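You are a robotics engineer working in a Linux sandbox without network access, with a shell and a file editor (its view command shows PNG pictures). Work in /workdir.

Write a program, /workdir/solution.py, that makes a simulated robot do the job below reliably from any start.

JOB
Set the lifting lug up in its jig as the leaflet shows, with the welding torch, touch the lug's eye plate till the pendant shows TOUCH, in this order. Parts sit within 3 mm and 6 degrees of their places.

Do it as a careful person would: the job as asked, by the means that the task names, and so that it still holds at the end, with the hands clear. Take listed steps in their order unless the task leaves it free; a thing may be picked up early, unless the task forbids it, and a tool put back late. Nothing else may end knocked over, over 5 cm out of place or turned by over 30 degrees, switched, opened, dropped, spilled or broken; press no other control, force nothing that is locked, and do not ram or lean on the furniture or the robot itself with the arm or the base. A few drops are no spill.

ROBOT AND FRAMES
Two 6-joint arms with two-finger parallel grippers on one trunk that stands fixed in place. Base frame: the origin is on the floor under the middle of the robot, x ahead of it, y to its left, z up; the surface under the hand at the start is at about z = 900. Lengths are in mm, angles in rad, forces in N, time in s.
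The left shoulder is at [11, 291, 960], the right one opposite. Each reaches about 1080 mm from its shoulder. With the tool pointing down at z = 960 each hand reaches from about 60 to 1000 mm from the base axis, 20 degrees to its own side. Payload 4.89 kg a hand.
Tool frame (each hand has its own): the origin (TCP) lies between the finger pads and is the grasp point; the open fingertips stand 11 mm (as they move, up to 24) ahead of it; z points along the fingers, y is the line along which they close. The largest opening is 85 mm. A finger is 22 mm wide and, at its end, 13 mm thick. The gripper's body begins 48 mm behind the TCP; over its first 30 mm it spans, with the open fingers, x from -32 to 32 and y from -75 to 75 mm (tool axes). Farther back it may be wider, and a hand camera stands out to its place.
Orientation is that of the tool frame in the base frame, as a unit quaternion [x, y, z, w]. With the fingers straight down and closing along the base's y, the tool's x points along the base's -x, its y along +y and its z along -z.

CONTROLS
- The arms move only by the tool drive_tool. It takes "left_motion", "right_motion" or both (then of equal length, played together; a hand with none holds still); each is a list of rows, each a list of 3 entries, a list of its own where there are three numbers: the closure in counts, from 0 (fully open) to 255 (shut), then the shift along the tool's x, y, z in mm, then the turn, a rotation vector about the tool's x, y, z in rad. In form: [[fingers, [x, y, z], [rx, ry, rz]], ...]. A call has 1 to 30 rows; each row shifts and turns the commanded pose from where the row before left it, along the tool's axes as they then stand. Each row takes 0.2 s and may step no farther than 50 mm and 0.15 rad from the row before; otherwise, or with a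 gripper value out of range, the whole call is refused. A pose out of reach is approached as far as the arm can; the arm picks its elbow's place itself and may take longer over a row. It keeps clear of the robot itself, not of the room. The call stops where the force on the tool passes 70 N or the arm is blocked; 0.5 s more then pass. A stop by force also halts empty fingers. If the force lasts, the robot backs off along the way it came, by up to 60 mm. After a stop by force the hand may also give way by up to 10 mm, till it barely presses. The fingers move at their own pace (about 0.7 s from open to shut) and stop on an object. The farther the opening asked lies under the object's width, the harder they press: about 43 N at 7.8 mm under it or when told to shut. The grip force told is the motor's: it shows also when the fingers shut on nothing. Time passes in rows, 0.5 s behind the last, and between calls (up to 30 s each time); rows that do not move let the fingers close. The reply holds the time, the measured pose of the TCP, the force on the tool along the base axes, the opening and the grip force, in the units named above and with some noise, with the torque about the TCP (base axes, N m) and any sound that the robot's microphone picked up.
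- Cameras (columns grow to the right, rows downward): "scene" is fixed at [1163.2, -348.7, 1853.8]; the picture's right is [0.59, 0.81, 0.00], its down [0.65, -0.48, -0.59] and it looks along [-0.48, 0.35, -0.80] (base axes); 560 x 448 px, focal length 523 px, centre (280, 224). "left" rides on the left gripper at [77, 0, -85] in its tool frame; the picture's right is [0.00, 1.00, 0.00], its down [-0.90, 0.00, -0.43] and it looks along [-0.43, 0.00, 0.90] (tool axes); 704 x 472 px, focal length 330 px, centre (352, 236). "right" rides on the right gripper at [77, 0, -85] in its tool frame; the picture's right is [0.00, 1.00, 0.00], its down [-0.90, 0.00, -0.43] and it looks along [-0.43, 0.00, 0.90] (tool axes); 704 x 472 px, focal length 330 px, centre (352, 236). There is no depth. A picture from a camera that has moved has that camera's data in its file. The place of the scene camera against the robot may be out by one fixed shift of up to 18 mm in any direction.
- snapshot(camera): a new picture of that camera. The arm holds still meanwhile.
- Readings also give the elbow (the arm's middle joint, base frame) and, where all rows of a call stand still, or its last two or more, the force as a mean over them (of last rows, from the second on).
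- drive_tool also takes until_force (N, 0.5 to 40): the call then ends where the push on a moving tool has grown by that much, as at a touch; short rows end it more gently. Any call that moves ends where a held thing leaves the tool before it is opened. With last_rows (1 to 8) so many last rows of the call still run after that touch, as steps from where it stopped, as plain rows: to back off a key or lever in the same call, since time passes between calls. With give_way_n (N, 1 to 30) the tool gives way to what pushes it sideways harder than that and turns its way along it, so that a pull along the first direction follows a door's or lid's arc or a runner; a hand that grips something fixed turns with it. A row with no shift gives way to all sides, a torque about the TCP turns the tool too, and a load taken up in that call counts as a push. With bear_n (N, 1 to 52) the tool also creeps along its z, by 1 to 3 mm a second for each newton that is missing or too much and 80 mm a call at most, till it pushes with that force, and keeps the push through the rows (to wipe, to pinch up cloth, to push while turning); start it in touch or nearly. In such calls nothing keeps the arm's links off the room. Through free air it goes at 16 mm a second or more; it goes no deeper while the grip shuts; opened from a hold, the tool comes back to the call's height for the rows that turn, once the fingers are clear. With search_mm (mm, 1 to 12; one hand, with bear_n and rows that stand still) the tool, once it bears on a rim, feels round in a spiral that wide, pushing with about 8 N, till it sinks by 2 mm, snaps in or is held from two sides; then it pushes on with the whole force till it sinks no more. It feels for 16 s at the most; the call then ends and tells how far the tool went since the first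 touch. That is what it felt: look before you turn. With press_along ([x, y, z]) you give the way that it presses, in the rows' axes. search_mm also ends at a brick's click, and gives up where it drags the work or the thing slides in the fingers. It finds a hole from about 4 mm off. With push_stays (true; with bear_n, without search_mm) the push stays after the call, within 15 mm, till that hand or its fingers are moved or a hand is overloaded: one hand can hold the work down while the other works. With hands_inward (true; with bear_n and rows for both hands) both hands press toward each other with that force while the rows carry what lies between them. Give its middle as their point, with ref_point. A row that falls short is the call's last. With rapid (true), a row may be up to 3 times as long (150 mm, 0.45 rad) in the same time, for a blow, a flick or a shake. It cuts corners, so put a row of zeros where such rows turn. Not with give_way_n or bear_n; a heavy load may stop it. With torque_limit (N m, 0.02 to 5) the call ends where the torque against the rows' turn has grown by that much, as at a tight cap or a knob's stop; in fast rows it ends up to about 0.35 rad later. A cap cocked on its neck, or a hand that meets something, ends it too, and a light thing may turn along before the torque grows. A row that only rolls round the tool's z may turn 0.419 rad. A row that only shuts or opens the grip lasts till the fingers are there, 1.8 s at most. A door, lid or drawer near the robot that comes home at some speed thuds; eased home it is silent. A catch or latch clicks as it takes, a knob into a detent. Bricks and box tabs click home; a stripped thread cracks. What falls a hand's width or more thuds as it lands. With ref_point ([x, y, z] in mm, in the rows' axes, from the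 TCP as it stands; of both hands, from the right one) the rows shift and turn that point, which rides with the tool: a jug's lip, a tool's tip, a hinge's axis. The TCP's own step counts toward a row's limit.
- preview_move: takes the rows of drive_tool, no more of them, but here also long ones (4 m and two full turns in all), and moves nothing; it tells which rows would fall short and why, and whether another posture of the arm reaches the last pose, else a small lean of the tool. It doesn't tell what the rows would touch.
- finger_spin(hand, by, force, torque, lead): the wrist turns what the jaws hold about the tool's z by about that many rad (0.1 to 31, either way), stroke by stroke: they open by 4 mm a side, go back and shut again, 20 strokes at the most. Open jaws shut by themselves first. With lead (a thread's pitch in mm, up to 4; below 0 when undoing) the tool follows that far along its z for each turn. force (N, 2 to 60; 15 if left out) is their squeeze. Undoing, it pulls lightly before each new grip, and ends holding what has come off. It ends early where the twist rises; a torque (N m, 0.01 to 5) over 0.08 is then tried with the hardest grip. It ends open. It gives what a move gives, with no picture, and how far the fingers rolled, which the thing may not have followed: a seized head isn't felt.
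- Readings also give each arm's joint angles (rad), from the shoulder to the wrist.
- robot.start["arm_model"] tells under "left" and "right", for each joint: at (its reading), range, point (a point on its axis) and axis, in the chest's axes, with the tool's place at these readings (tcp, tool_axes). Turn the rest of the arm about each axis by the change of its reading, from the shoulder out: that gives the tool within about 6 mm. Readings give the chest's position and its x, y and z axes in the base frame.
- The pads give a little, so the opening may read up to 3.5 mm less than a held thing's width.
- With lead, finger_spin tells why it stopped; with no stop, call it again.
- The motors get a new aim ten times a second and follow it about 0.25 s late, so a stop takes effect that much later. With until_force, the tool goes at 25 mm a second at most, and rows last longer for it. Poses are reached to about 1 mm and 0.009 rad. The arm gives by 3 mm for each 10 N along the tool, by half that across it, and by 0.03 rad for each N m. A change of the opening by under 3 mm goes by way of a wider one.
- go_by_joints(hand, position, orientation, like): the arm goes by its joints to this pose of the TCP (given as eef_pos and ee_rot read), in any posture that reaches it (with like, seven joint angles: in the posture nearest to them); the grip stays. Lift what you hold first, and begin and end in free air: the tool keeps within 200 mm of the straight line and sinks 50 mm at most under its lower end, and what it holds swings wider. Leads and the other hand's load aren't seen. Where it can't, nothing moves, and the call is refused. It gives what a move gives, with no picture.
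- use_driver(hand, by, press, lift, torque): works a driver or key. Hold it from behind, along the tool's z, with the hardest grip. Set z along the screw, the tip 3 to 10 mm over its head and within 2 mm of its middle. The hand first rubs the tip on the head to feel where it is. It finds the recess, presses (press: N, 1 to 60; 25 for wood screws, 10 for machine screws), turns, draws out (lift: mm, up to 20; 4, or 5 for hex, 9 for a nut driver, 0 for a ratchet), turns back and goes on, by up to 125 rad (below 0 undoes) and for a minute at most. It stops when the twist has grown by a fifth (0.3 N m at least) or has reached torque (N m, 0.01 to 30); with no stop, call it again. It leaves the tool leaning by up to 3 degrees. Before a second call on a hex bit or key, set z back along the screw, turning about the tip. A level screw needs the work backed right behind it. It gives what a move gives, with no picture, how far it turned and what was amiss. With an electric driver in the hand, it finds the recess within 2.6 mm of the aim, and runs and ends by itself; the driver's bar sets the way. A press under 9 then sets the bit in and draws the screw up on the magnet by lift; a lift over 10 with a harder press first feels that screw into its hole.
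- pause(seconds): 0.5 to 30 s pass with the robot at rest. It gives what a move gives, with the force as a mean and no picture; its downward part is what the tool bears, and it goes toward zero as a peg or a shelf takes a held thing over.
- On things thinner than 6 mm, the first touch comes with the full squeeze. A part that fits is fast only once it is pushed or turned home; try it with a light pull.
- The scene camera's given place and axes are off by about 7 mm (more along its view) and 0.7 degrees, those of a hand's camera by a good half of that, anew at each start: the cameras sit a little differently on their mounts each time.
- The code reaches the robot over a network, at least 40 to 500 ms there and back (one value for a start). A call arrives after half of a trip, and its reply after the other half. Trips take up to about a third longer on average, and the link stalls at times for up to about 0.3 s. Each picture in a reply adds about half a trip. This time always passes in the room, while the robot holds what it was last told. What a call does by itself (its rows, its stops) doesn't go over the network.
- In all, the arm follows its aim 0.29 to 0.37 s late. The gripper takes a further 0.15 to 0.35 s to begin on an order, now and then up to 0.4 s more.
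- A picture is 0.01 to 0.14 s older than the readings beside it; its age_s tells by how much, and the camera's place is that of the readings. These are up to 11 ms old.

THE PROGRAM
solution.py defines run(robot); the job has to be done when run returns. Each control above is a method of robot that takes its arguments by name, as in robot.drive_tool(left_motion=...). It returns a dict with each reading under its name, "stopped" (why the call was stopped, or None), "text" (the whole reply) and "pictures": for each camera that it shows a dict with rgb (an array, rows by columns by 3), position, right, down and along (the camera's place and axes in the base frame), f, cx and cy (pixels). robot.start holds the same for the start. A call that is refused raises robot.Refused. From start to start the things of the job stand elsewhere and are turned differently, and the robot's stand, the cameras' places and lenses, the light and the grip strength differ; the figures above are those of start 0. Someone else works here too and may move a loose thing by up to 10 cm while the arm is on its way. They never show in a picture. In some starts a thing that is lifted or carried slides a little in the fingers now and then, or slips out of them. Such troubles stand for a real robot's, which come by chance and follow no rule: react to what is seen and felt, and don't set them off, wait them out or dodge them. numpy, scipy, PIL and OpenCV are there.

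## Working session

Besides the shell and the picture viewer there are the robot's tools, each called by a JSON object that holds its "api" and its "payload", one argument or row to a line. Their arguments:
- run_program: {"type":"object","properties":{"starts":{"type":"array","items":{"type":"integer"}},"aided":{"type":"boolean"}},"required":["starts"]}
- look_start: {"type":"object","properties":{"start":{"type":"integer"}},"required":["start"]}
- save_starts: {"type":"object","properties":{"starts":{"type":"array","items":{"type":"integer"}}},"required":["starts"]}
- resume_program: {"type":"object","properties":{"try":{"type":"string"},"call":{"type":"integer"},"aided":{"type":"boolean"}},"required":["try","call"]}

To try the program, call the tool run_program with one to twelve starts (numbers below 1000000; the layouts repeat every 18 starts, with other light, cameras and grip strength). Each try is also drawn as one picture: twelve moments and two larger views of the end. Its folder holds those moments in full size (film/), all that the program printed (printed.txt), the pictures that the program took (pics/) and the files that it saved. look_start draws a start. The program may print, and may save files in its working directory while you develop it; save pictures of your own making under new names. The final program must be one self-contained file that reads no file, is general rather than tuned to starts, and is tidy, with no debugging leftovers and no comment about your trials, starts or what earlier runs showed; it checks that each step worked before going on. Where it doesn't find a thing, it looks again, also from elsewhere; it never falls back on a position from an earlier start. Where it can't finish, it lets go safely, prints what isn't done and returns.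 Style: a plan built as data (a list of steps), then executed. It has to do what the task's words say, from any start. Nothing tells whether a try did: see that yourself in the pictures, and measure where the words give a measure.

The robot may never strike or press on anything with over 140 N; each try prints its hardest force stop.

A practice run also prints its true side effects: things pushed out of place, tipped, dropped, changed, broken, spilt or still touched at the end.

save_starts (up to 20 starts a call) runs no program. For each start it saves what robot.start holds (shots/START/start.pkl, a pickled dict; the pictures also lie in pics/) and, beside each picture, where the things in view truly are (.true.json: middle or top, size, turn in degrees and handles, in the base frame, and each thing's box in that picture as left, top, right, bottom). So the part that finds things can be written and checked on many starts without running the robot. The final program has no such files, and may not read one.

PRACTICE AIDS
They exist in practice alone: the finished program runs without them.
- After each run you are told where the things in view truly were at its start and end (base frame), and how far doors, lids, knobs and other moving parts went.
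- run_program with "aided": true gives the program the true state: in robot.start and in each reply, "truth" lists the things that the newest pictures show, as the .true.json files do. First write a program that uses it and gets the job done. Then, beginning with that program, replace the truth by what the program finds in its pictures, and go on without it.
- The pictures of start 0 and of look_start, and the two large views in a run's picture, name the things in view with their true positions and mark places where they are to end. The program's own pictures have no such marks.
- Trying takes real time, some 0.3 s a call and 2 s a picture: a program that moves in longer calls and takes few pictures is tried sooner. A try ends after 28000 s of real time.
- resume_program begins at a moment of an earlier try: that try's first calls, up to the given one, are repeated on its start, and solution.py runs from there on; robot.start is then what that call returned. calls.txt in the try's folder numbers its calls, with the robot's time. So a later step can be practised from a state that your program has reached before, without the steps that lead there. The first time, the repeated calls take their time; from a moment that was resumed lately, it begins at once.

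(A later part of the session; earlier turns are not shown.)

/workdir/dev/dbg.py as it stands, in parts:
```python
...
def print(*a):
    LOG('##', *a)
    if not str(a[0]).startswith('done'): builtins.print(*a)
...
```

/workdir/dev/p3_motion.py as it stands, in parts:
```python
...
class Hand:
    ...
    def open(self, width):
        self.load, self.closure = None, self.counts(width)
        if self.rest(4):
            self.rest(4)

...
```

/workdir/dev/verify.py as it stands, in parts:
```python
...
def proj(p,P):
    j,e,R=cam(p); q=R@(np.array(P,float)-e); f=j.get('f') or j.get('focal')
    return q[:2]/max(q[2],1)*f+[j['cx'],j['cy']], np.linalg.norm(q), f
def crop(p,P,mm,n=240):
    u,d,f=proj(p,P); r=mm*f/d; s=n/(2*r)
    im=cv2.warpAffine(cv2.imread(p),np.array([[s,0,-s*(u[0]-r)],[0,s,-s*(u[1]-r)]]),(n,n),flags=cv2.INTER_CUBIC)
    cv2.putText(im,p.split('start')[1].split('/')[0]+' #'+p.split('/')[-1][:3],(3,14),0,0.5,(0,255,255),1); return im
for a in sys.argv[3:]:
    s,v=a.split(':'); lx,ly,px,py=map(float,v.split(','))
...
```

{"api": "run_program", "payload": {
  "starts": [519,520,521,522,523,524,525,526],
  "aided": false
}}

```text
start 519: the program ran to its end; ended at 1058 s after 348 calls; force stops 0; side effects: none; picture: runs/044_start519/film.png
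truly, at the start (base frame, mm): lug jig middle [437.0, 101.0, 946.0], turned 177.0 degrees; slotted pad middle [427.0, -94.0, 920.0], turned -89.0 degrees; eye plate middle [483.0, -205.0, 949.0], turned -90.0 degrees; gusset middle [483.0, -52.0, 929.0], turned 0.0 degrees; gusset middle [483.0, -112.0, 929.0], turned 0.0 degrees; locating pin middle [411.0, -214.0, 930.0], turned -90.0 degrees; welding torch middle [804.0, 188.0, 917.0], turned 118.0 degrees; parts board middle [435.0, -150.0, 915.0], turned -90.0 degrees; arc enable button middle [582.0, -224.0, 961.0], slid to -0.0 (shut 0.0, open 2.0); clear button middle [583.0, -259.0, 963.0], slid to -0.0 (shut 0.0, open 2.0); voltage trim knob middle [622.0, -214.0, 971.0], turned to -0.0 degrees (shut -90.0, open 90.0); gas test button middle [585.0, -294.0, 961.0], slid to -0.0 (shut 0.0, open 2.0); wire jog button middle [586.0, -329.0, 961.0], slid to -0.0 (shut 0.0, open 2.0); pendant power switch middle [662.0, -214.0, 964.0], turned to 12.0 degrees (shut -12.0, open 12.0); leaflet middle [435.0, 455.0, 1033.0], turned -90.0 degrees; control pendant middle [631.0, -275.0, 933.0], turned -88.0 degrees
truly, at the end (base frame, mm): lug jig middle [438.0, 101.0, 946.0], turned 177.0 degrees; slotted pad middle [439.0, 111.0, 920.0], turned 177.0 degrees; eye plate middle [439.0, 111.0, 955.0], turned -3.0 degrees; gusset middle [569.0, -44.0, 921.0], turned 147.0 degrees; gusset middle [561.0, -96.0, 924.0], turned 62.0 degrees; locating pin middle [451.0, -168.0, 930.0], turned -120.0 degrees; welding torch middle [804.0, 188.0, 917.0], turned 118.0 degrees; clear button middle [584.0, -259.0, 963.0], slid to -0.0 (shut 0.0, open 2.0); arc enable button middle [583.0, -224.0, 961.0], slid to -0.0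 (shut 0.0, open 2.0); gas test button middle [585.0, -294.0, 961.0], slid to -0.0 (shut 0.0, open 2.0); wire jog button middle [586.0, -329.0, 961.0], slid to -0.0 (shut 0.0, open 2.0); voltage trim knob middle [623.0, -214.0, 971.0], turned to 0.0 degrees (shut -90.0, open 90.0); jog direction switch middle [627.0, -330.0, 964.0], turned to -12.0 degrees (shut -12.0, open 12.0); parts board middle [503.0, -122.0, 915.0], turned -118.0 degrees; emergency stop button middle [662.0, -329.0, 979.0], slid to 0.0 (shut 0.0, open 5.0); control pendant middle [631.0, -275.0, 933.0], turned -88.0 degrees
truly, parts that move: arc enable button slides from 0 (shut) to 2 (open) mm: -0 at the start, -0 to -0 on the way, -0 at the end; clear button slides from 0 (shut) to 2 (open) mm: -0 at the start, -0 to -0 on the way, -0 at the end; voltage trim knob turns from -90 (shut) to 90 (open) degrees: -0 at the start, -0 to -0 on the way, 0 at the end; gas test button slides from 0 (shut) to 2 (open) mm: -0 at the start, -0 to -0 on the way, -0 at the end; wire jog button slides from 0 (shut) to 2 (open) mm: -0 at the start, -0 to -0 on the way, -0 at the end; pendant power switch turns from -12 (shut) to 12 (open) degrees: 12 at the start, 12 to 12 on the way, 12 at the end; jog direction switch turns from -12 (shut) to 12 (open) degrees: -12 at the start, -12 to -12 on the way, -12 at the end; emergency stop button slides from 0 (shut) to 5 (open) mm: 0 at the start, 0 to 0 on the way, 0 at the end
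trouble (set the pad on the dowels): the right hand did not catch hold
trouble (set the pad on the dowels): the thing slipped out of the fingers
trouble (set the pad on the dowels): the right hand did not catch hold
trouble (set the pad on the dowels): the right hand did not catch hold
trouble (set the pad on the dowels): the thing slipped out of the fingers
trouble (set the pad on the dowels): the thing slipped out of the fingers
trouble (stand a gusset between the eye plate and the post): the inner gusset did not go in
trouble (stand a gusset between the eye plate and the post): there is no place to lay the inner gusset down
trouble (stand a gusset between the eye plate and the post): there is no place to lay the inner gusset down
trouble (stand a gusset between the eye plate and the post): there is no place to lay the inner gusset down
trouble (stand a gusset between the eye plate and the post): there is no place to lay the inner gusset down
trouble (stand a gusset between the eye plate and the post): there is no place to lay the inner gusset down
trouble (stand a gusset between the eye plate and the post): there is no place to lay the inner gusset down
trouble (stand a gusset between the eye plate and the post): there is no place to lay the inner gusset down
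trouble (stand a gusset between the eye plate and the post): there is no place to lay the inner gusset down
trouble (stand a gusset between the eye plate and the post): there is no place to lay the inner gusset down
trouble (stand a gusset between the eye plate and the post): there is no place to lay the inner gusset down
trouble (stand a gusset between the eye plate and the post): there is no place to lay the inner gusset down
not done: stand a gusset between the eye plate and the post; stand a gusset on the other side; push the pin through the eye plate and the post; take the torch; touch the eye plate till the pendant shows TOUCH; put the torch back; look the lug over and take the hands clear

start 520: the program ran to its end; ended at 758 s after 267 calls; force stops 0; side effects: none; picture: runs/044_start520/film.png
truly, at the start (base frame, mm): lug jig middle [425.0, 4.0, 946.0], turned 88.0 degrees; slotted pad middle [352.0, -150.0, 918.0], turned -75.0 degrees; eye plate middle [483.0, -305.0, 949.0], turned -90.0 degrees; gusset middle [483.0, -152.0, 929.0], turned 0.0 degrees; gusset middle [483.0, -212.0, 929.0], turned 0.0 degrees; locating pin middle [411.0, -314.0, 930.0], turned -90.0 degrees; welding torch middle [804.0, 88.0, 917.0], turned 118.0 degrees; arc enable button middle [582.0, -324.0, 961.0], slid to -0.0 (shut 0.0, open 2.0); clear button middle [583.0, -359.0, 963.0], slid to -0.0 (shut 0.0, open 2.0); voltage trim knob middle [622.0, -314.0, 971.0], turned to -0.0 degrees (shut -90.0, open 90.0); gas test button middle [585.0, -394.0, 961.0], slid to -0.0 (shut 0.0, open 2.0); wire jog button middle [586.0, -429.0, 961.0], slid to -0.0 (shut 0.0, open 2.0); parts board middle [435.0, -250.0, 915.0], turned -90.0 degrees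; pendant power switch middle [662.0, -314.0, 964.0], turned to 12.0 degrees (shut -12.0, open 12.0); jog direction switch middle [627.0, -430.0, 964.0], turned to -12.0 degrees (shut -12.0, open 12.0); control pendant middle [631.0, -375.0, 933.0], turned -88.0 degrees
truly, at the end (base frame, mm): lug jig middle [425.0, 4.0, 946.0], turned 88.0 degrees; slotted pad middle [435.0, 4.0, 920.0], turned 88.0 degrees; eye plate middle [435.0, 4.0, 955.0], turned 88.0 degrees; gusset middle [450.0, 4.0, 936.0], turned -2.0 degrees; gusset middle [420.0, 5.0, 936.0], turned 178.0 degrees; locating pin middle [410.0, 4.0, 972.0], turned 88.0 degrees; welding torch middle [800.0, 90.0, 917.0], turned 112.0 degrees; parts board middle [435.0, -250.0, 915.0], turned -90.0 degrees; arc enable button middle [582.0, -324.0, 961.0], slid to -0.0 (shut 0.0, open 2.0); clear button middle [583.0, -359.0, 963.0], slid to -0.0 (shut 0.0, open 2.0); voltage trim knob middle [622.0, -314.0, 971.0], turned to -0.0 degrees (shut -90.0, open 90.0); gas test button middle [585.0, -394.0, 961.0], slid to -0.0 (shut 0.0, open 2.0); pendant power switch middle [662.0, -314.0, 964.0], turned to 12.0 degrees (shut -12.0, open 12.0); control pendant middle [631.0, -375.0, 933.0], turned -88.0 degrees; jog direction switch middle [627.0, -430.0, 964.0], turned to -12.0 degrees (shut -12.0, open 12.0); emergency stop button middle [662.0, -429.0, 979.0], slid to 0.0 (shut 0.0, open 5.0)
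truly, parts that move: arc enable button slides from 0 (shut) to 2 (open) mm: -0 at the start, -0 to -0 on the way, -0 at the end; clear button slides from 0 (shut) to 2 (open) mm: -0 at the start, -0 to -0 on the way, -0 at the end; voltage trim knob turns from -90 (shut) to 90 (open) degrees: -0 at the start, -0 to -0 on the way, -0 at the end; gas test button slides from 0 (shut) to 2 (open) mm: -0 at the start, -0 to -0 on the way, -0 at the end; wire jog button slides from 0 (shut) to 2 (open) mm: -0 at the start, -0 to -0 on the way, -0 at the end; pendant power switch turns from -12 (shut) to 12 (open) degrees: 12 at the start, 12 to 12 on the way, 12 at the end; jog direction switch turns from -12 (shut) to 12 (open) degrees: -12 at the start, -12 to -12 on the way, -12 at the end; emergency stop button slides from 0 (shut) to 5 (open) mm: 0 at the start, 0 to 0 on the way, 0 at the end
done

start 521: the program ran to its end; ended at 678 s after 277 calls; force stops 0; side effects: none; picture: runs/044_start521/film.png
truly, at the start (base frame, mm): lug jig middle [501.0, 117.0, 946.0], turned -105.0 degrees; slotted pad middle [457.0, -118.0, 918.0], turned -111.0 degrees; eye plate middle [583.0, -205.0, 949.0], turned -90.0 degrees; gusset middle [583.0, -52.0, 929.0], turned 0.0 degrees; gusset middle [583.0, -112.0, 929.0], turned 0.0 degrees; locating pin middle [511.0, -215.0, 930.0], turned -90.0 degrees; welding torch middle [904.0, 188.0, 917.0], turned 118.0 degrees; clear button middle [683.0, -259.0, 963.0], slid to -0.0 (shut 0.0, open 2.0); gas test button middle [685.0, -294.0, 961.0], slid to -0.0 (shut 0.0, open 2.0); arc enable button middle [682.0, -224.0, 961.0], slid to -0.0 (shut 0.0, open 2.0); wire jog button middle [686.0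, -329.0, 961.0], slid to -0.0 (shut 0.0, open 2.0); voltage trim knob middle [722.0, -214.0, 971.0], turned to -0.0 degrees (shut -90.0, open 90.0); jog direction switch middle [727.0, -331.0, 964.0], turned to -12.0 degrees (shut -12.0, open 12.0); emergency stop button middle [762.0, -329.0, 979.0], slid to 0.0 (shut 0.0, open 5.0); control pendant middle [731.0, -275.0, 933.0], turned -88.0 degrees; pendant power switch middle [762.0, -214.0, 964.0], turned to 12.0 degrees (shut -12.0, open 12.0)
truly, at the end (base frame, mm): lug jig middle [501.0, 117.0, 946.0], turned -105.0 degrees; slotted pad middle [491.0, 120.0, 920.0], turned -105.0 degrees; eye plate middle [491.0, 120.0, 955.0], turned -105.0 degrees; gusset middle [476.0, 124.0, 936.0], turned 165.0 degrees; gusset middle [506.0, 116.0, 936.0], turned -15.0 degrees; locating pin middle [515.0, 114.0, 972.0], turned -105.0 degrees; welding torch middle [899.0, 187.0, 917.0], turned 111.0 degrees; parts board middle [535.0, -151.0, 915.0], turned -90.0 degrees; clear button middle [683.0, -259.0, 963.0], slid to -0.0 (shut 0.0, open 2.0); arc enable button middle [682.0, -224.0, 961.0], slid to -0.0 (shut 0.0, open 2.0); gas test button middle [685.0, -294.0, 961.0], slid to -0.0 (shut 0.0, open 2.0); wire jog button middle [686.0, -329.0, 961.0], slid to -0.0 (shut 0.0, open 2.0); leaflet middle [535.0, 455.0, 1033.0], turned -90.0 degrees; voltage trim knob middle [722.0, -214.0, 971.0], turned to -0.0 degrees (shut -90.0, open 90.0); jog direction switch middle [727.0, -331.0, 964.0], turned to -12.0 degrees (shut -12.0, open 12.0)
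truly, parts that move: clear button slides from 0 (shut) to 2 (open) mm: -0 at the start, -0 to -0 on the way, -0 at the end; gas test button slides from 0 (shut) to 2 (open) mm: -0 at the start, -0 to -0 on the way, -0 at the end; arc enable button slides from 0 (shut) to 2 (open) mm: -0 at the start, -0 to -0 on the way, -0 at the end; wire jog button slides from 0 (shut) to 2 (open) mm: -0 at the start, -0 to -0 on the way, -0 at the end; voltage trim knob turns from -90 (shut) to 90 (open) degrees: -0 at the start, -0 to -0 on the way, -0 at the end; jog direction switch turns from -12 (shut) to 12 (open) degrees: -12 at the start, -12 to -12 on the way, -12 at the end; emergency stop button slides from 0 (shut) to 5 (open) mm: 0 at the start, 0 to 0 on the way, 0 at the end; pendant power switch turns from -12 (shut) to 12 (open) degrees: 12 at the start, 12 to 12 on the way, 12 at the end
done

start 522: the program ran to its end; ended at 672 s after 284 calls; force stops 0; side effects: none; picture: runs/044_start522/film.png
truly, at the start (base frame, mm): lug jig middle [435.0, 15.0, 946.0], turned -90.0 degrees; slotted pad middle [390.0, -227.0, 918.0], turned -76.0 degrees; eye plate middle [483.0, -305.0, 949.0], turned -90.0 degrees; gusset middle [483.0, -152.0, 929.0], turned 0.0 degrees; gusset middle [483.0, -212.0, 929.0], turned 0.0 degrees; locating pin middle [411.0, -315.0, 930.0], turned -90.0 degrees; welding torch middle [804.0, 88.0, 917.0], turned 118.0 degrees; upright steel tab middle [632.0, 145.0, 929.0], turned -90.0 degrees; leaflet middle [433.0, 354.0, 1033.0], turned -89.0 degrees; steel base plate middle [591.0, 153.0, 905.0], turned -90.0 degrees; red welding magnet middle [680.0, 182.0, 943.0], turned 0.0 degrees; short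 stop pin middle [579.0, 270.0, 910.0], turned -90.0 degrees; arc enable button middle [582.0, -324.0, 961.0], slid to -0.0 (shut 0.0, open 2.0); parts board middle [435.0, -250.0, 915.0], turned -90.0 degrees; voltage trim knob middle [622.0, -314.0, 971.0], turned to -0.0 degrees (shut -90.0, open 90.0); clear button middle [583.0, -359.0, 963.0], slid to -0.0 (shut 0.0, open 2.0)
truly, at the end (base frame, mm): lug jig middle [435.0, 15.0, 946.0], turned -90.0 degrees; slotted pad middle [425.0, 15.0, 920.0], turned 90.0 degrees; eye plate middle [425.0, 15.0, 955.0], turned -90.0 degrees; gusset middle [410.0, 15.0, 936.0], turned 180.0 degrees; gusset middle [440.0, 15.0, 936.0], turned 0.0 degrees; locating pin middle [450.0, 15.0, 972.0], turned -90.0 degrees; welding torch middle [801.0, 88.0, 917.0], turned 112.0 degrees; parts board middle [435.0, -250.0, 915.0], turned -90.0 degrees; arc enable button middle [582.0, -324.0, 961.0], slid to -0.0 (shut 0.0, open 2.0); clear button middle [583.0, -359.0, 963.0], slid to -0.0 (shut 0.0, open 2.0); voltage trim knob middle [622.0, -314.0, 971.0], turned to -0.0 degrees (shut -90.0, open 90.0); gas test button middle [585.0, -394.0, 961.0], slid to -0.0 (shut 0.0, open 2.0); wire jog button middle [586.0, -429.0, 961.0], slid to -0.0 (shut 0.0, open 2.0); pendant power switch middle [662.0, -314.0, 964.0], turned to 12.0 degrees (shut -12.0, open 12.0); control pendant middle [631.0, -375.0, 933.0], turned -88.0 degrees; emergency stop button middle [662.0, -429.0, 979.0], slid to 0.0 (shut 0.0, open 5.0)
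truly, parts that move: arc enable button slides from 0 (shut) to 2 (open) mm: -0 at the start, -0 to -0 on the way, -0 at the end; voltage trim knob turns from -90 (shut) to 90 (open) degrees: -0 at the start, -0 to -0 on the way, -0 at the end; clear button slides from 0 (shut) to 2 (open) mm: -0 at the start, -0 to -0 on the way, -0 at the end; gas test button slides from 0 (shut) to 2 (open) mm: -0 at the start, -0 to -0 on the way, -0 at the end; pendant power switch turns from -12 (shut) to 12 (open) degrees: 12 at the start, 12 to 12 on the way, 12 at the end; wire jog button slides from 0 (shut) to 2 (open) mm: -0 at the start, -0 to -0 on the way, -0 at the end; torch trigger turns from 0 (shut) to 9 (open) degrees: -0 at the start, -0 to -0 on the way, -0 at the end; jog direction switch turns from -12 (shut) to 12 (open) degrees: -12 at the start, -12 to -12 on the way, -12 at the end
done

start 523: the program ran to its end; ended at 713 s after 266 calls; force stops 0; side effects: none; picture: runs/044_start523/film.png
truly, at the start (base frame, mm): lug jig middle [585.0, 115.0, 946.0], turned -90.0 degrees; slotted pad middle [538.0, -36.0, 917.0], turned 65.0 degrees; eye plate middle [633.0, -205.0, 949.0], turned -90.0 degrees; gusset middle [633.0, -52.0, 929.0], turned 0.0 degrees; gusset middle [633.0, -112.0, 929.0], turned 0.0 degrees; locating pin middle [561.0, -215.0, 930.0], turned -90.0 degrees; welding torch middle [954.0, 188.0, 917.0], turned 118.0 degrees; parts board middle [585.0, -150.0, 915.0], turned -90.0 degrees; leaflet middle [582.0, 455.0, 1033.0], turned -90.0 degrees; clear button middle [733.0, -259.0, 963.0], slid to -0.0 (shut 0.0, open 2.0); arc enable button middle [732.0, -224.0, 961.0], slid to -0.0 (shut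 0.0, open 2.0); gas test button middle [735.0, -294.0, 961.0], slid to -0.0 (shut 0.0, open 2.0); wire jog button middle [736.0, -329.0, 961.0], slid to -0.0 (shut 0.0, open 2.0); voltage trim knob middle [772.0, -214.0, 971.0], turned to -0.0 degrees (shut -90.0, open 90.0); jog direction switch middle [777.0, -331.0, 964.0], turned to -12.0 degrees (shut -12.0, open 12.0); steel base plate middle [741.0, 253.0, 905.0], turned -90.0 degrees
truly, at the end (base frame, mm): lug jig middle [585.0, 115.0, 946.0], turned -90.0 degrees; slotted pad middle [575.0, 115.0, 920.0], turned 90.0 degrees; eye plate middle [576.0, 115.0, 955.0], turned -90.0 degrees; gusset middle [560.0, 115.0, 936.0], turned -180.0 degrees; gusset middle [591.0, 115.0, 936.0], turned 0.0 degrees; locating pin middle [600.0, 115.0, 972.0], turned -90.0 degrees; welding torch middle [953.0, 189.0, 917.0], turned 111.0 degrees; parts board middle [585.0, -150.0, 915.0], turned -90.0 degrees; clear button middle [733.0, -259.0, 963.0], slid to -0.0 (shut 0.0, open 2.0); arc enable button middle [732.0, -224.0, 961.0], slid to -0.0 (shut 0.0, open 2.0); gas test button middle [735.0, -294.0, 961.0], slid to -0.0 (shut 0.0, open 2.0)
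truly, parts that move: clear button slides from 0 (shut) to 2 (open) mm: -0 at the start, -0 to -0 on the way, -0 at the end; arc enable button slides from 0 (shut) to 2 (open) mm: -0 at the start, -0 to -0 on the way, -0 at the end; gas test button slides from 0 (shut) to 2 (open) mm: -0 at the start, -0 to -0 on the way, -0 at the end; wire jog button slides from 0 (shut) to 2 (open) mm: -0 at the start, -0 to -0 on the way, -0 at the end; voltage trim knob turns from -90 (shut) to 90 (open) degrees: -0 at the start, -0 to -0 on the way, -0 at the end; jog direction switch turns from -12 (shut) to 12 (open) degrees: -12 at the start, -12 to -12 on the way, -12 at the end; emergency stop button slides from 0 (shut) to 5 (open) mm: 0 at the start, 0 to 0 on the way, 0 at the end; pendant power switch turns from -12 (shut) to 12 (open) degrees: 12 at the start, 12 to 12 on the way, 12 at the end
done

start 524: the program ran to its end; ended at 2080 s after 572 calls; force stops 0; side effects: none; picture: runs/044_start524/film.png
truly, at the start (base frame, mm): lug jig middle [585.0, 15.0, 946.0], turned -90.0 degrees; slotted pad middle [514.0, -153.0, 920.0], turned 179.0 degrees; eye plate middle [633.0, -305.0, 949.0], turned -90.0 degrees; gusset middle [633.0, -152.0, 929.0], turned 0.0 degrees; gusset middle [633.0, -212.0, 929.0], turned 0.0 degrees; locating pin middle [561.0, -314.0, 930.0], turned -90.0 degrees; welding torch middle [954.0, 88.0, 917.0], turned 118.0 degrees; leaflet middle [585.0, 355.0, 1033.0], turned -90.0 degrees; parts board middle [585.0, -250.0, 915.0], turned -90.0 degrees; arc enable button middle [732.0, -324.0, 961.0], slid to -0.0 (shut 0.0, open 2.0); steel base plate middle [740.0, 153.0, 905.0], turned -90.0 degrees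; clear button middle [733.0, -359.0, 963.0], slid to -0.0 (shut 0.0, open 2.0); gas test button middle [735.0, -394.0, 961.0], slid to -0.0 (shut 0.0, open 2.0); upright steel tab middle [782.0, 145.0, 929.0], turned -90.0 degrees; wire jog button middle [736.0, -429.0, 961.0], slid to -0.0 (shut 0.0, open 2.0); short stop pin middle [729.0, 270.0, 910.0], turned -90.0 degrees
truly, at the end (base frame, mm): lug jig middle [585.0, 15.0, 946.0], turned -90.0 degrees; slotted pad middle [575.0, 15.0, 920.0], turned -90.0 degrees; eye plate middle [575.0, 15.0, 955.0], turned -90.0 degrees; gusset middle [605.0, -105.0, 919.0], turned 59.0 degrees; gusset middle [590.0, 15.0, 936.0], turned 0.0 degrees; locating pin middle [561.0, -315.0, 930.0], turned -90.0 degrees; welding torch middle [954.0, 88.0, 917.0], turned 118.0 degrees; parts board middle [585.0, -250.0, 915.0], turned -90.0 degrees; arc enable button middle [732.0, -324.0, 961.0], slid to -0.0 (shut 0.0, open 2.0)
truly, parts that move: arc enable button slides from 0 (shut) to 2 (open) mm: -0 at the start, -0 to -0 on the way, -0 at the end; clear button slides from 0 (shut) to 2 (open) mm: -0 at the start, -0 to -0 on the way, -0 at the end; gas test button slides from 0 (shut) to 2 (open) mm: -0 at the start, -0 to -0 on the way, -0 at the end; wire jog button slides from 0 (shut) to 2 (open) mm: -0 at the start, -0 to -0 on the way, -0 at the end; voltage trim knob turns from -90 (shut) to 90 (open) degrees: -0 at the start, -0 to -0 on the way, -0 at the end; jog direction switch turns from -12 (shut) to 12 (open) degrees: -12 at the start, -12 to -12 on the way, -12 at the end; pendant power switch turns from -12 (shut) to 12 (open) degrees: 12 at the start, 12 to 12 on the way, 12 at the end; torch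 trigger turns from 0 (shut) to 9 (open) degrees: -0 at the start, -0 to -0 on the way, -0 at the end
trouble (stand a gusset on the other side): the thing slipped out of the fingers
trouble (stand a gusset on the other side): the right hand did not catch hold
trouble (stand a gusset on the other side): the right hand did not catch hold
trouble (stand a gusset on the other side): the right hand did not catch hold
trouble (stand a gusset on the other side): the right hand did not catch hold
trouble (stand a gusset on the other side): the outer gusset is no longer where it was
trouble (stand a gusset on the other side): the right hand did not catch hold
trouble (stand a gusset on the other side): the outer gusset lies so that it cannot be taken
trouble (stand a gusset on the other side): the outer gusset lies so that it cannot be taken
trouble (stand a gusset on the other side): the right hand did not catch hold
trouble (stand a gusset on the other side): the outer gusset is no longer where it was
trouble (stand a gusset on the other side): the outer gusset lies so that it cannot be taken
not done: stand a gusset on the other side; push the pin through the eye plate and the post; take the torch; touch the eye plate till the pendant shows TOUCH; put the torch back; look the lug over and take the hands clear

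start 525: the program ran to its end; ended at 656 s after 261 calls; force stops 0; side effects: none; picture: runs/044_start525/film.png
truly, at the start (base frame, mm): lug jig middle [535.0, 115.0, 946.0], turned -90.0 degrees; slotted pad middle [456.0, -146.0, 912.0], turned -179.0 degrees; eye plate middle [583.0, -205.0, 949.0], turned -90.0 degrees; gusset middle [583.0, -52.0, 929.0], turned 0.0 degrees; gusset middle [583.0, -112.0, 929.0], turned 0.0 degrees; locating pin middle [511.0, -215.0, 930.0], turned -90.0 degrees; welding torch middle [904.0, 188.0, 917.0], turned 118.0 degrees; leaflet middle [535.0, 455.0, 1033.0], turned -90.0 degrees; short stop pin middle [679.0, 370.0, 910.0], turned -90.0 degrees; steel base plate middle [691.0, 253.0, 905.0], turned -90.0 degrees; parts board middle [535.0, -150.0, 915.0], turned -90.0 degrees; upright steel tab middle [732.0, 245.0, 929.0], turned -90.0 degrees; arc enable button middle [682.0, -224.0, 961.0], slid to -0.0 (shut 0.0, open 2.0); red welding magnet middle [780.0, 282.0, 943.0], turned 0.0 degrees; clear button middle [683.0, -259.0, 963.0], slid to -0.0 (shut 0.0, open 2.0); voltage trim knob middle [722.0, -214.0, 971.0], turned to -0.0 degrees (shut -90.0, open 90.0)
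truly, at the end (base frame, mm): lug jig middle [536.0, 113.0, 946.0], turned -90.0 degrees; slotted pad middle [525.0, 113.0, 920.0], turned -90.0 degrees; eye plate middle [526.0, 113.0, 955.0], turned 90.0 degrees; gusset middle [510.0, 113.0, 936.0], turned 180.0 degrees; gusset middle [541.0, 113.0, 936.0], turned 0.0 degrees; locating pin middle [550.0, 114.0, 972.0], turned -90.0 degrees; welding torch middle [900.0, 188.0, 917.0], turned 111.0 degrees; parts board middle [535.0, -150.0, 915.0], turned -90.0 degrees; clear button middle [683.0, -259.0, 963.0], slid to -0.0 (shut 0.0, open 2.0); arc enable button middle [682.0, -224.0, 961.0], slid to -0.0 (shut 0.0, open 2.0); gas test button middle [685.0, -294.0, 961.0], slid to -0.0 (shut 0.0, open 2.0); wire jog button middle [686.0, -329.0, 961.0], slid to -0.0 (shut 0.0, open 2.0); voltage trim knob middle [722.0, -214.0, 971.0], turned to -0.0 degrees (shut -90.0, open 90.0); leaflet middle [535.0, 455.0, 1033.0], turned -90.0 degrees; jog direction switch middle [727.0, -331.0, 964.0], turned to -12.0 degrees (shut -12.0, open 12.0)
truly, parts that move: arc enable button slides from 0 (shut) to 2 (open) mm: -0 at the start, -0 to -0 on the way, -0 at the end; clear button slides from 0 (shut) to 2 (open) mm: -0 at the start, -0 to -0 on the way, -0 at the end; voltage trim knob turns from -90 (shut) to 90 (open) degrees: -0 at the start, -0 to -0 on the way, -0 at the end; gas test button slides from 0 (shut) to 2 (open) mm: -0 at the start, -0 to -0 on the way, -0 at the end; wire jog button slides from 0 (shut) to 2 (open) mm: -0 at the start, -0 to -0 on the way, -0 at the end; pendant power switch turns from -12 (shut) to 12 (open) degrees: 12 at the start, 12 to 12 on the way, 12 at the end; jog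 direction switch turns from -12 (shut) to 12 (open) degrees: -12 at the start, -12 to -12 on the way, -12 at the end; emergency stop button slides from 0 (shut) to 5 (open) mm: 0 at the start, 0 to 0 on the way, 0 at the end
done

start 526: the program ran to its end; ended at 698 s after 297 calls; force stops 0; side effects: none; picture: runs/044_start526/film.png
truly, at the start (base frame, mm): lug jig middle [485.0, 65.0, 946.0], turned -90.0 degrees; slotted pad middle [439.0, -164.0, 920.0], turned 48.0 degrees; eye plate middle [550.0, -262.0, 949.0], turned -86.0 degrees; gusset middle [540.0, -109.0, 929.0], turned 4.0 degrees; gusset middle [544.0, -169.0, 929.0], turned 4.0 degrees; locating pin middle [479.0, -276.0, 930.0], turned -86.0 degrees; welding torch middle [854.0, 138.0, 917.0], turned 118.0 degrees; parts board middle [499.0, -210.0, 915.0], turned -86.0 degrees; arc enable button middle [632.0, -274.0, 961.0], slid to -0.0 (shut 0.0, open 2.0); clear button middle [633.0, -309.0, 963.0], slid to -0.0 (shut 0.0, open 2.0); voltage trim knob middle [672.0, -264.0, 971.0], turned to -0.0 degrees (shut -90.0, open 90.0); leaflet middle [485.0, 405.0, 1033.0], turned -90.0 degrees; pendant power switch middle [712.0, -264.0, 964.0], turned to 12.0 degrees (shut -12.0, open 12.0); wire jog button middle [636.0, -379.0, 961.0], slid to -0.0 (shut 0.0, open 2.0); control pendant middle [681.0, -325.0, 933.0], turned -88.0 degrees; steel base plate middle [640.0, 203.0, 905.0], turned -90.0 degrees
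truly, at the end (base frame, mm): lug jig middle [485.0, 65.0, 946.0], turned -90.0 degrees; slotted pad middle [475.0, 65.0, 920.0], turned 90.0 degrees; eye plate middle [475.0, 65.0, 955.0], turned 90.0 degrees; gusset middle [460.0, 65.0, 936.0], turned 180.0 degrees; gusset middle [490.0, 65.0, 936.0], turned 0.0 degrees; locating pin middle [500.0, 65.0, 972.0], turned -90.0 degrees; welding torch middle [852.0, 139.0, 917.0], turned 109.0 degrees; parts board middle [499.0, -210.0, 915.0], turned -86.0 degrees; arc enable button middle [632.0, -274.0, 961.0], slid to -0.0 (shut 0.0, open 2.0); clear button middle [633.0, -309.0, 963.0], slid to -0.0 (shut 0.0, open 2.0); gas test button middle [635.0, -344.0, 961.0], slid to -0.0 (shut 0.0, open 2.0); voltage trim knob middle [672.0, -264.0, 971.0], turned to -0.0 degrees (shut -90.0, open 90.0); wire jog button middle [636.0, -379.0, 961.0], slid to -0.0 (shut 0.0, open 2.0); jog direction switch middle [677.0, -380.0, 964.0], turned to -12.0 degrees (shut -12.0, open 12.0); pendant power switch middle [712.0, -264.0, 964.0], turned to 12.0 degrees (shut -12.0, open 12.0); control pendant middle [681.0, -325.0, 933.0], turned -88.0 degrees
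truly, parts that move: arc enable button slides from 0 (shut) to 2 (open) mm: -0 at the start, -0 to -0 on the way, -0 at the end; clear button slides from 0 (shut) to 2 (open) mm: -0 at the start, -0 to -0 on the way, -0 at the end; voltage trim knob turns from -90 (shut) to 90 (open) degrees: -0 at the start, -0 to -0 on the way, -0 at the end; pendant power switch turns from -12 (shut) to 12 (open) degrees: 12 at the start, 12 to 12 on the way, 12 at the end; wire jog button slides from 0 (shut) to 2 (open) mm: -0 at the start, -0 to -0 on the way, -0 at the end; jog direction switch turns from -12 (shut) to 12 (open) degrees: -12 at the start, -12 to -12 on the way, -12 at the end; emergency stop button slides from 0 (shut) to 5 (open) mm: 0 at the start, 0 to 0 on the way, 0 at the end; gas test button slides from 0 (shut) to 2 (open) mm: -0 at the start, -0 to -0 on the way, -0 at the end
done
```

```bash
cd /workdir; python3 - <<'E'
import sys,glob,cv2,numpy as np
sys.argv=['x','044','/tmp/x.png']
exec(open('dev/verify.py').read().split("for a in sys.argv[3:]")[0])
pics=sorted(glob.glob('runs/044_start524/pics/*_right.png')); L=(605,-105,915)
near=[p for p in pics if int(p.split('/')[-1][:3])>150 and proj(p,L)[1]<330 and np.abs(proj(p,L)[0]-[352,236]).max()<200]
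print(len(near),[p.split('/')[-1][:3] for p in near])
sel=[near[i] for i in np.linspace(0,len(near)-1,35).round().astype(int)]
cv2.imwrite('dev/f524.png',np.vstack([np.hstack([crop(p,L,55,200) for p in sel[i:i+7]]) for i in range(0,35,7)]))
pics=sorted(glob.glob('runs/044_start519/pics/*_right.png')); print([p.split('/')[-1][:3] for p in pics])
sel=pics[-16:]
def sm(p):
    im=cv2.resize(cv2.imread(p),(352,236),interpolation=cv2.INTER_AREA); cv2.putText(im,p.split('/')[-1][:3],(3,14),0,0.5,(0,255,255),1); return im
cv2.imwrite('dev/f519.png',np.vstack([np.hstack([sm(p) for p in sel[i:i+4]]) for i in range(0,16,4)]))
E
tail -75 runs/044_start519/calls.txt | awk '{printf "%s %s %s; ", $1,$2,substr($4,1,4)}'
```

```text
55 ['167', '172', '182', '187', '189', '191', '194', '198', '209', '213', '216', '218', '220', '225', '239', '241', '243', '246', '250', '264', '268', '270', '272', '277', '288', '295', '310', '318', '331', '335', '347', '352', '364', '451', '453', '463', '468', '479', '481', '484', '508', '521', '527', '546', '552', '562', '567', '573', '577', '579', '583', '585', '587', '589', '605']
['000', '007', '010', '012', '015', '018', '020', '023', '025', '029', '046', '049', '051', '054', '068', '071', '074', '078', '082', '086', '088', '091', '093', '095', '098', '112', '114', '117', '119', '121', '124', '135', '137', '139', '142', '156', '158', '161', '166', '171', '173', '175', '178', '180', '183', '186', '188', '190', '193', '195', '198', '201', '203', '205', '208', '210', '212', '214', '216', '218', '230', '249', '251', '255', '258', '262', '266', '268', '270', '272', '275', '278', '280', '282', '284', '286', '288', '290', '293', '306', '323', '325', '327', '329', '331', '342', '346', '352', '363', '365', '367', '369', '371', '374']
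274 841.4 driv; 275 842.8 driv; 276 845.0 driv; 277 846.4 driv; 278 847.8 driv; 279 849.2 driv; 280 850.7 driv; 281 854.3 driv; 282 856.3 driv; 283 858.7 driv; 284 860.1 driv; 285 865.3 driv; 286 865.5 snap; 287 870.1 driv; 288 870.2 snap; 289 875.0 driv; 290 875.1 snap; 291 880.7 driv; 292 880.8 snap; 293 886.8 driv; 294 886.9 snap; 295 888.5 driv; 296 889.9 driv; 297 892.3 driv; 298 893.7 driv; 299 895.1 driv; 300 897.5 driv; 301 899.6 driv; 302 901.2 driv; 303 905.1 driv; 304 905.2 snap; 305 907.0 driv; 306 909.4 driv; 307 911.6 driv; 308 911.7 snap; 309 913.5 driv; 310 914.9 driv; 311 917.3 driv; 312 919.8 driv; 313 923.4 driv; 314 923.5 snap; 315 925.8 driv; 316 928.8 driv; 317 930.2 driv; 318 933.4 driv; 319 936.0 driv; 320 937.8 driv; 321 940.2 driv; 322 941.7 driv; 323 945.5 driv; 324 945.6 snap; 325 950.9 driv; 326 951.0 snap; 327 954.7 driv; 328 954.8 snap; 329 960.1 driv; 330 960.3 snap; 331 967.5 driv; 332 967.7 snap; 333 996.0 driv; 334 996.1 snap; 335 997.7 driv; 336 999.1 driv; 337 1000.5 driv; 338 1001.9 driv; 339 1004.3 driv; 340 1005.8 driv; 341 1008.0 driv; 342 1010.0 driv; 343 1011.6 driv; 344 1045.2 driv; 345 1047.8 driv; 346 1050.0 driv; 347 1056.0 driv; 348 1057.9 driv; 
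```

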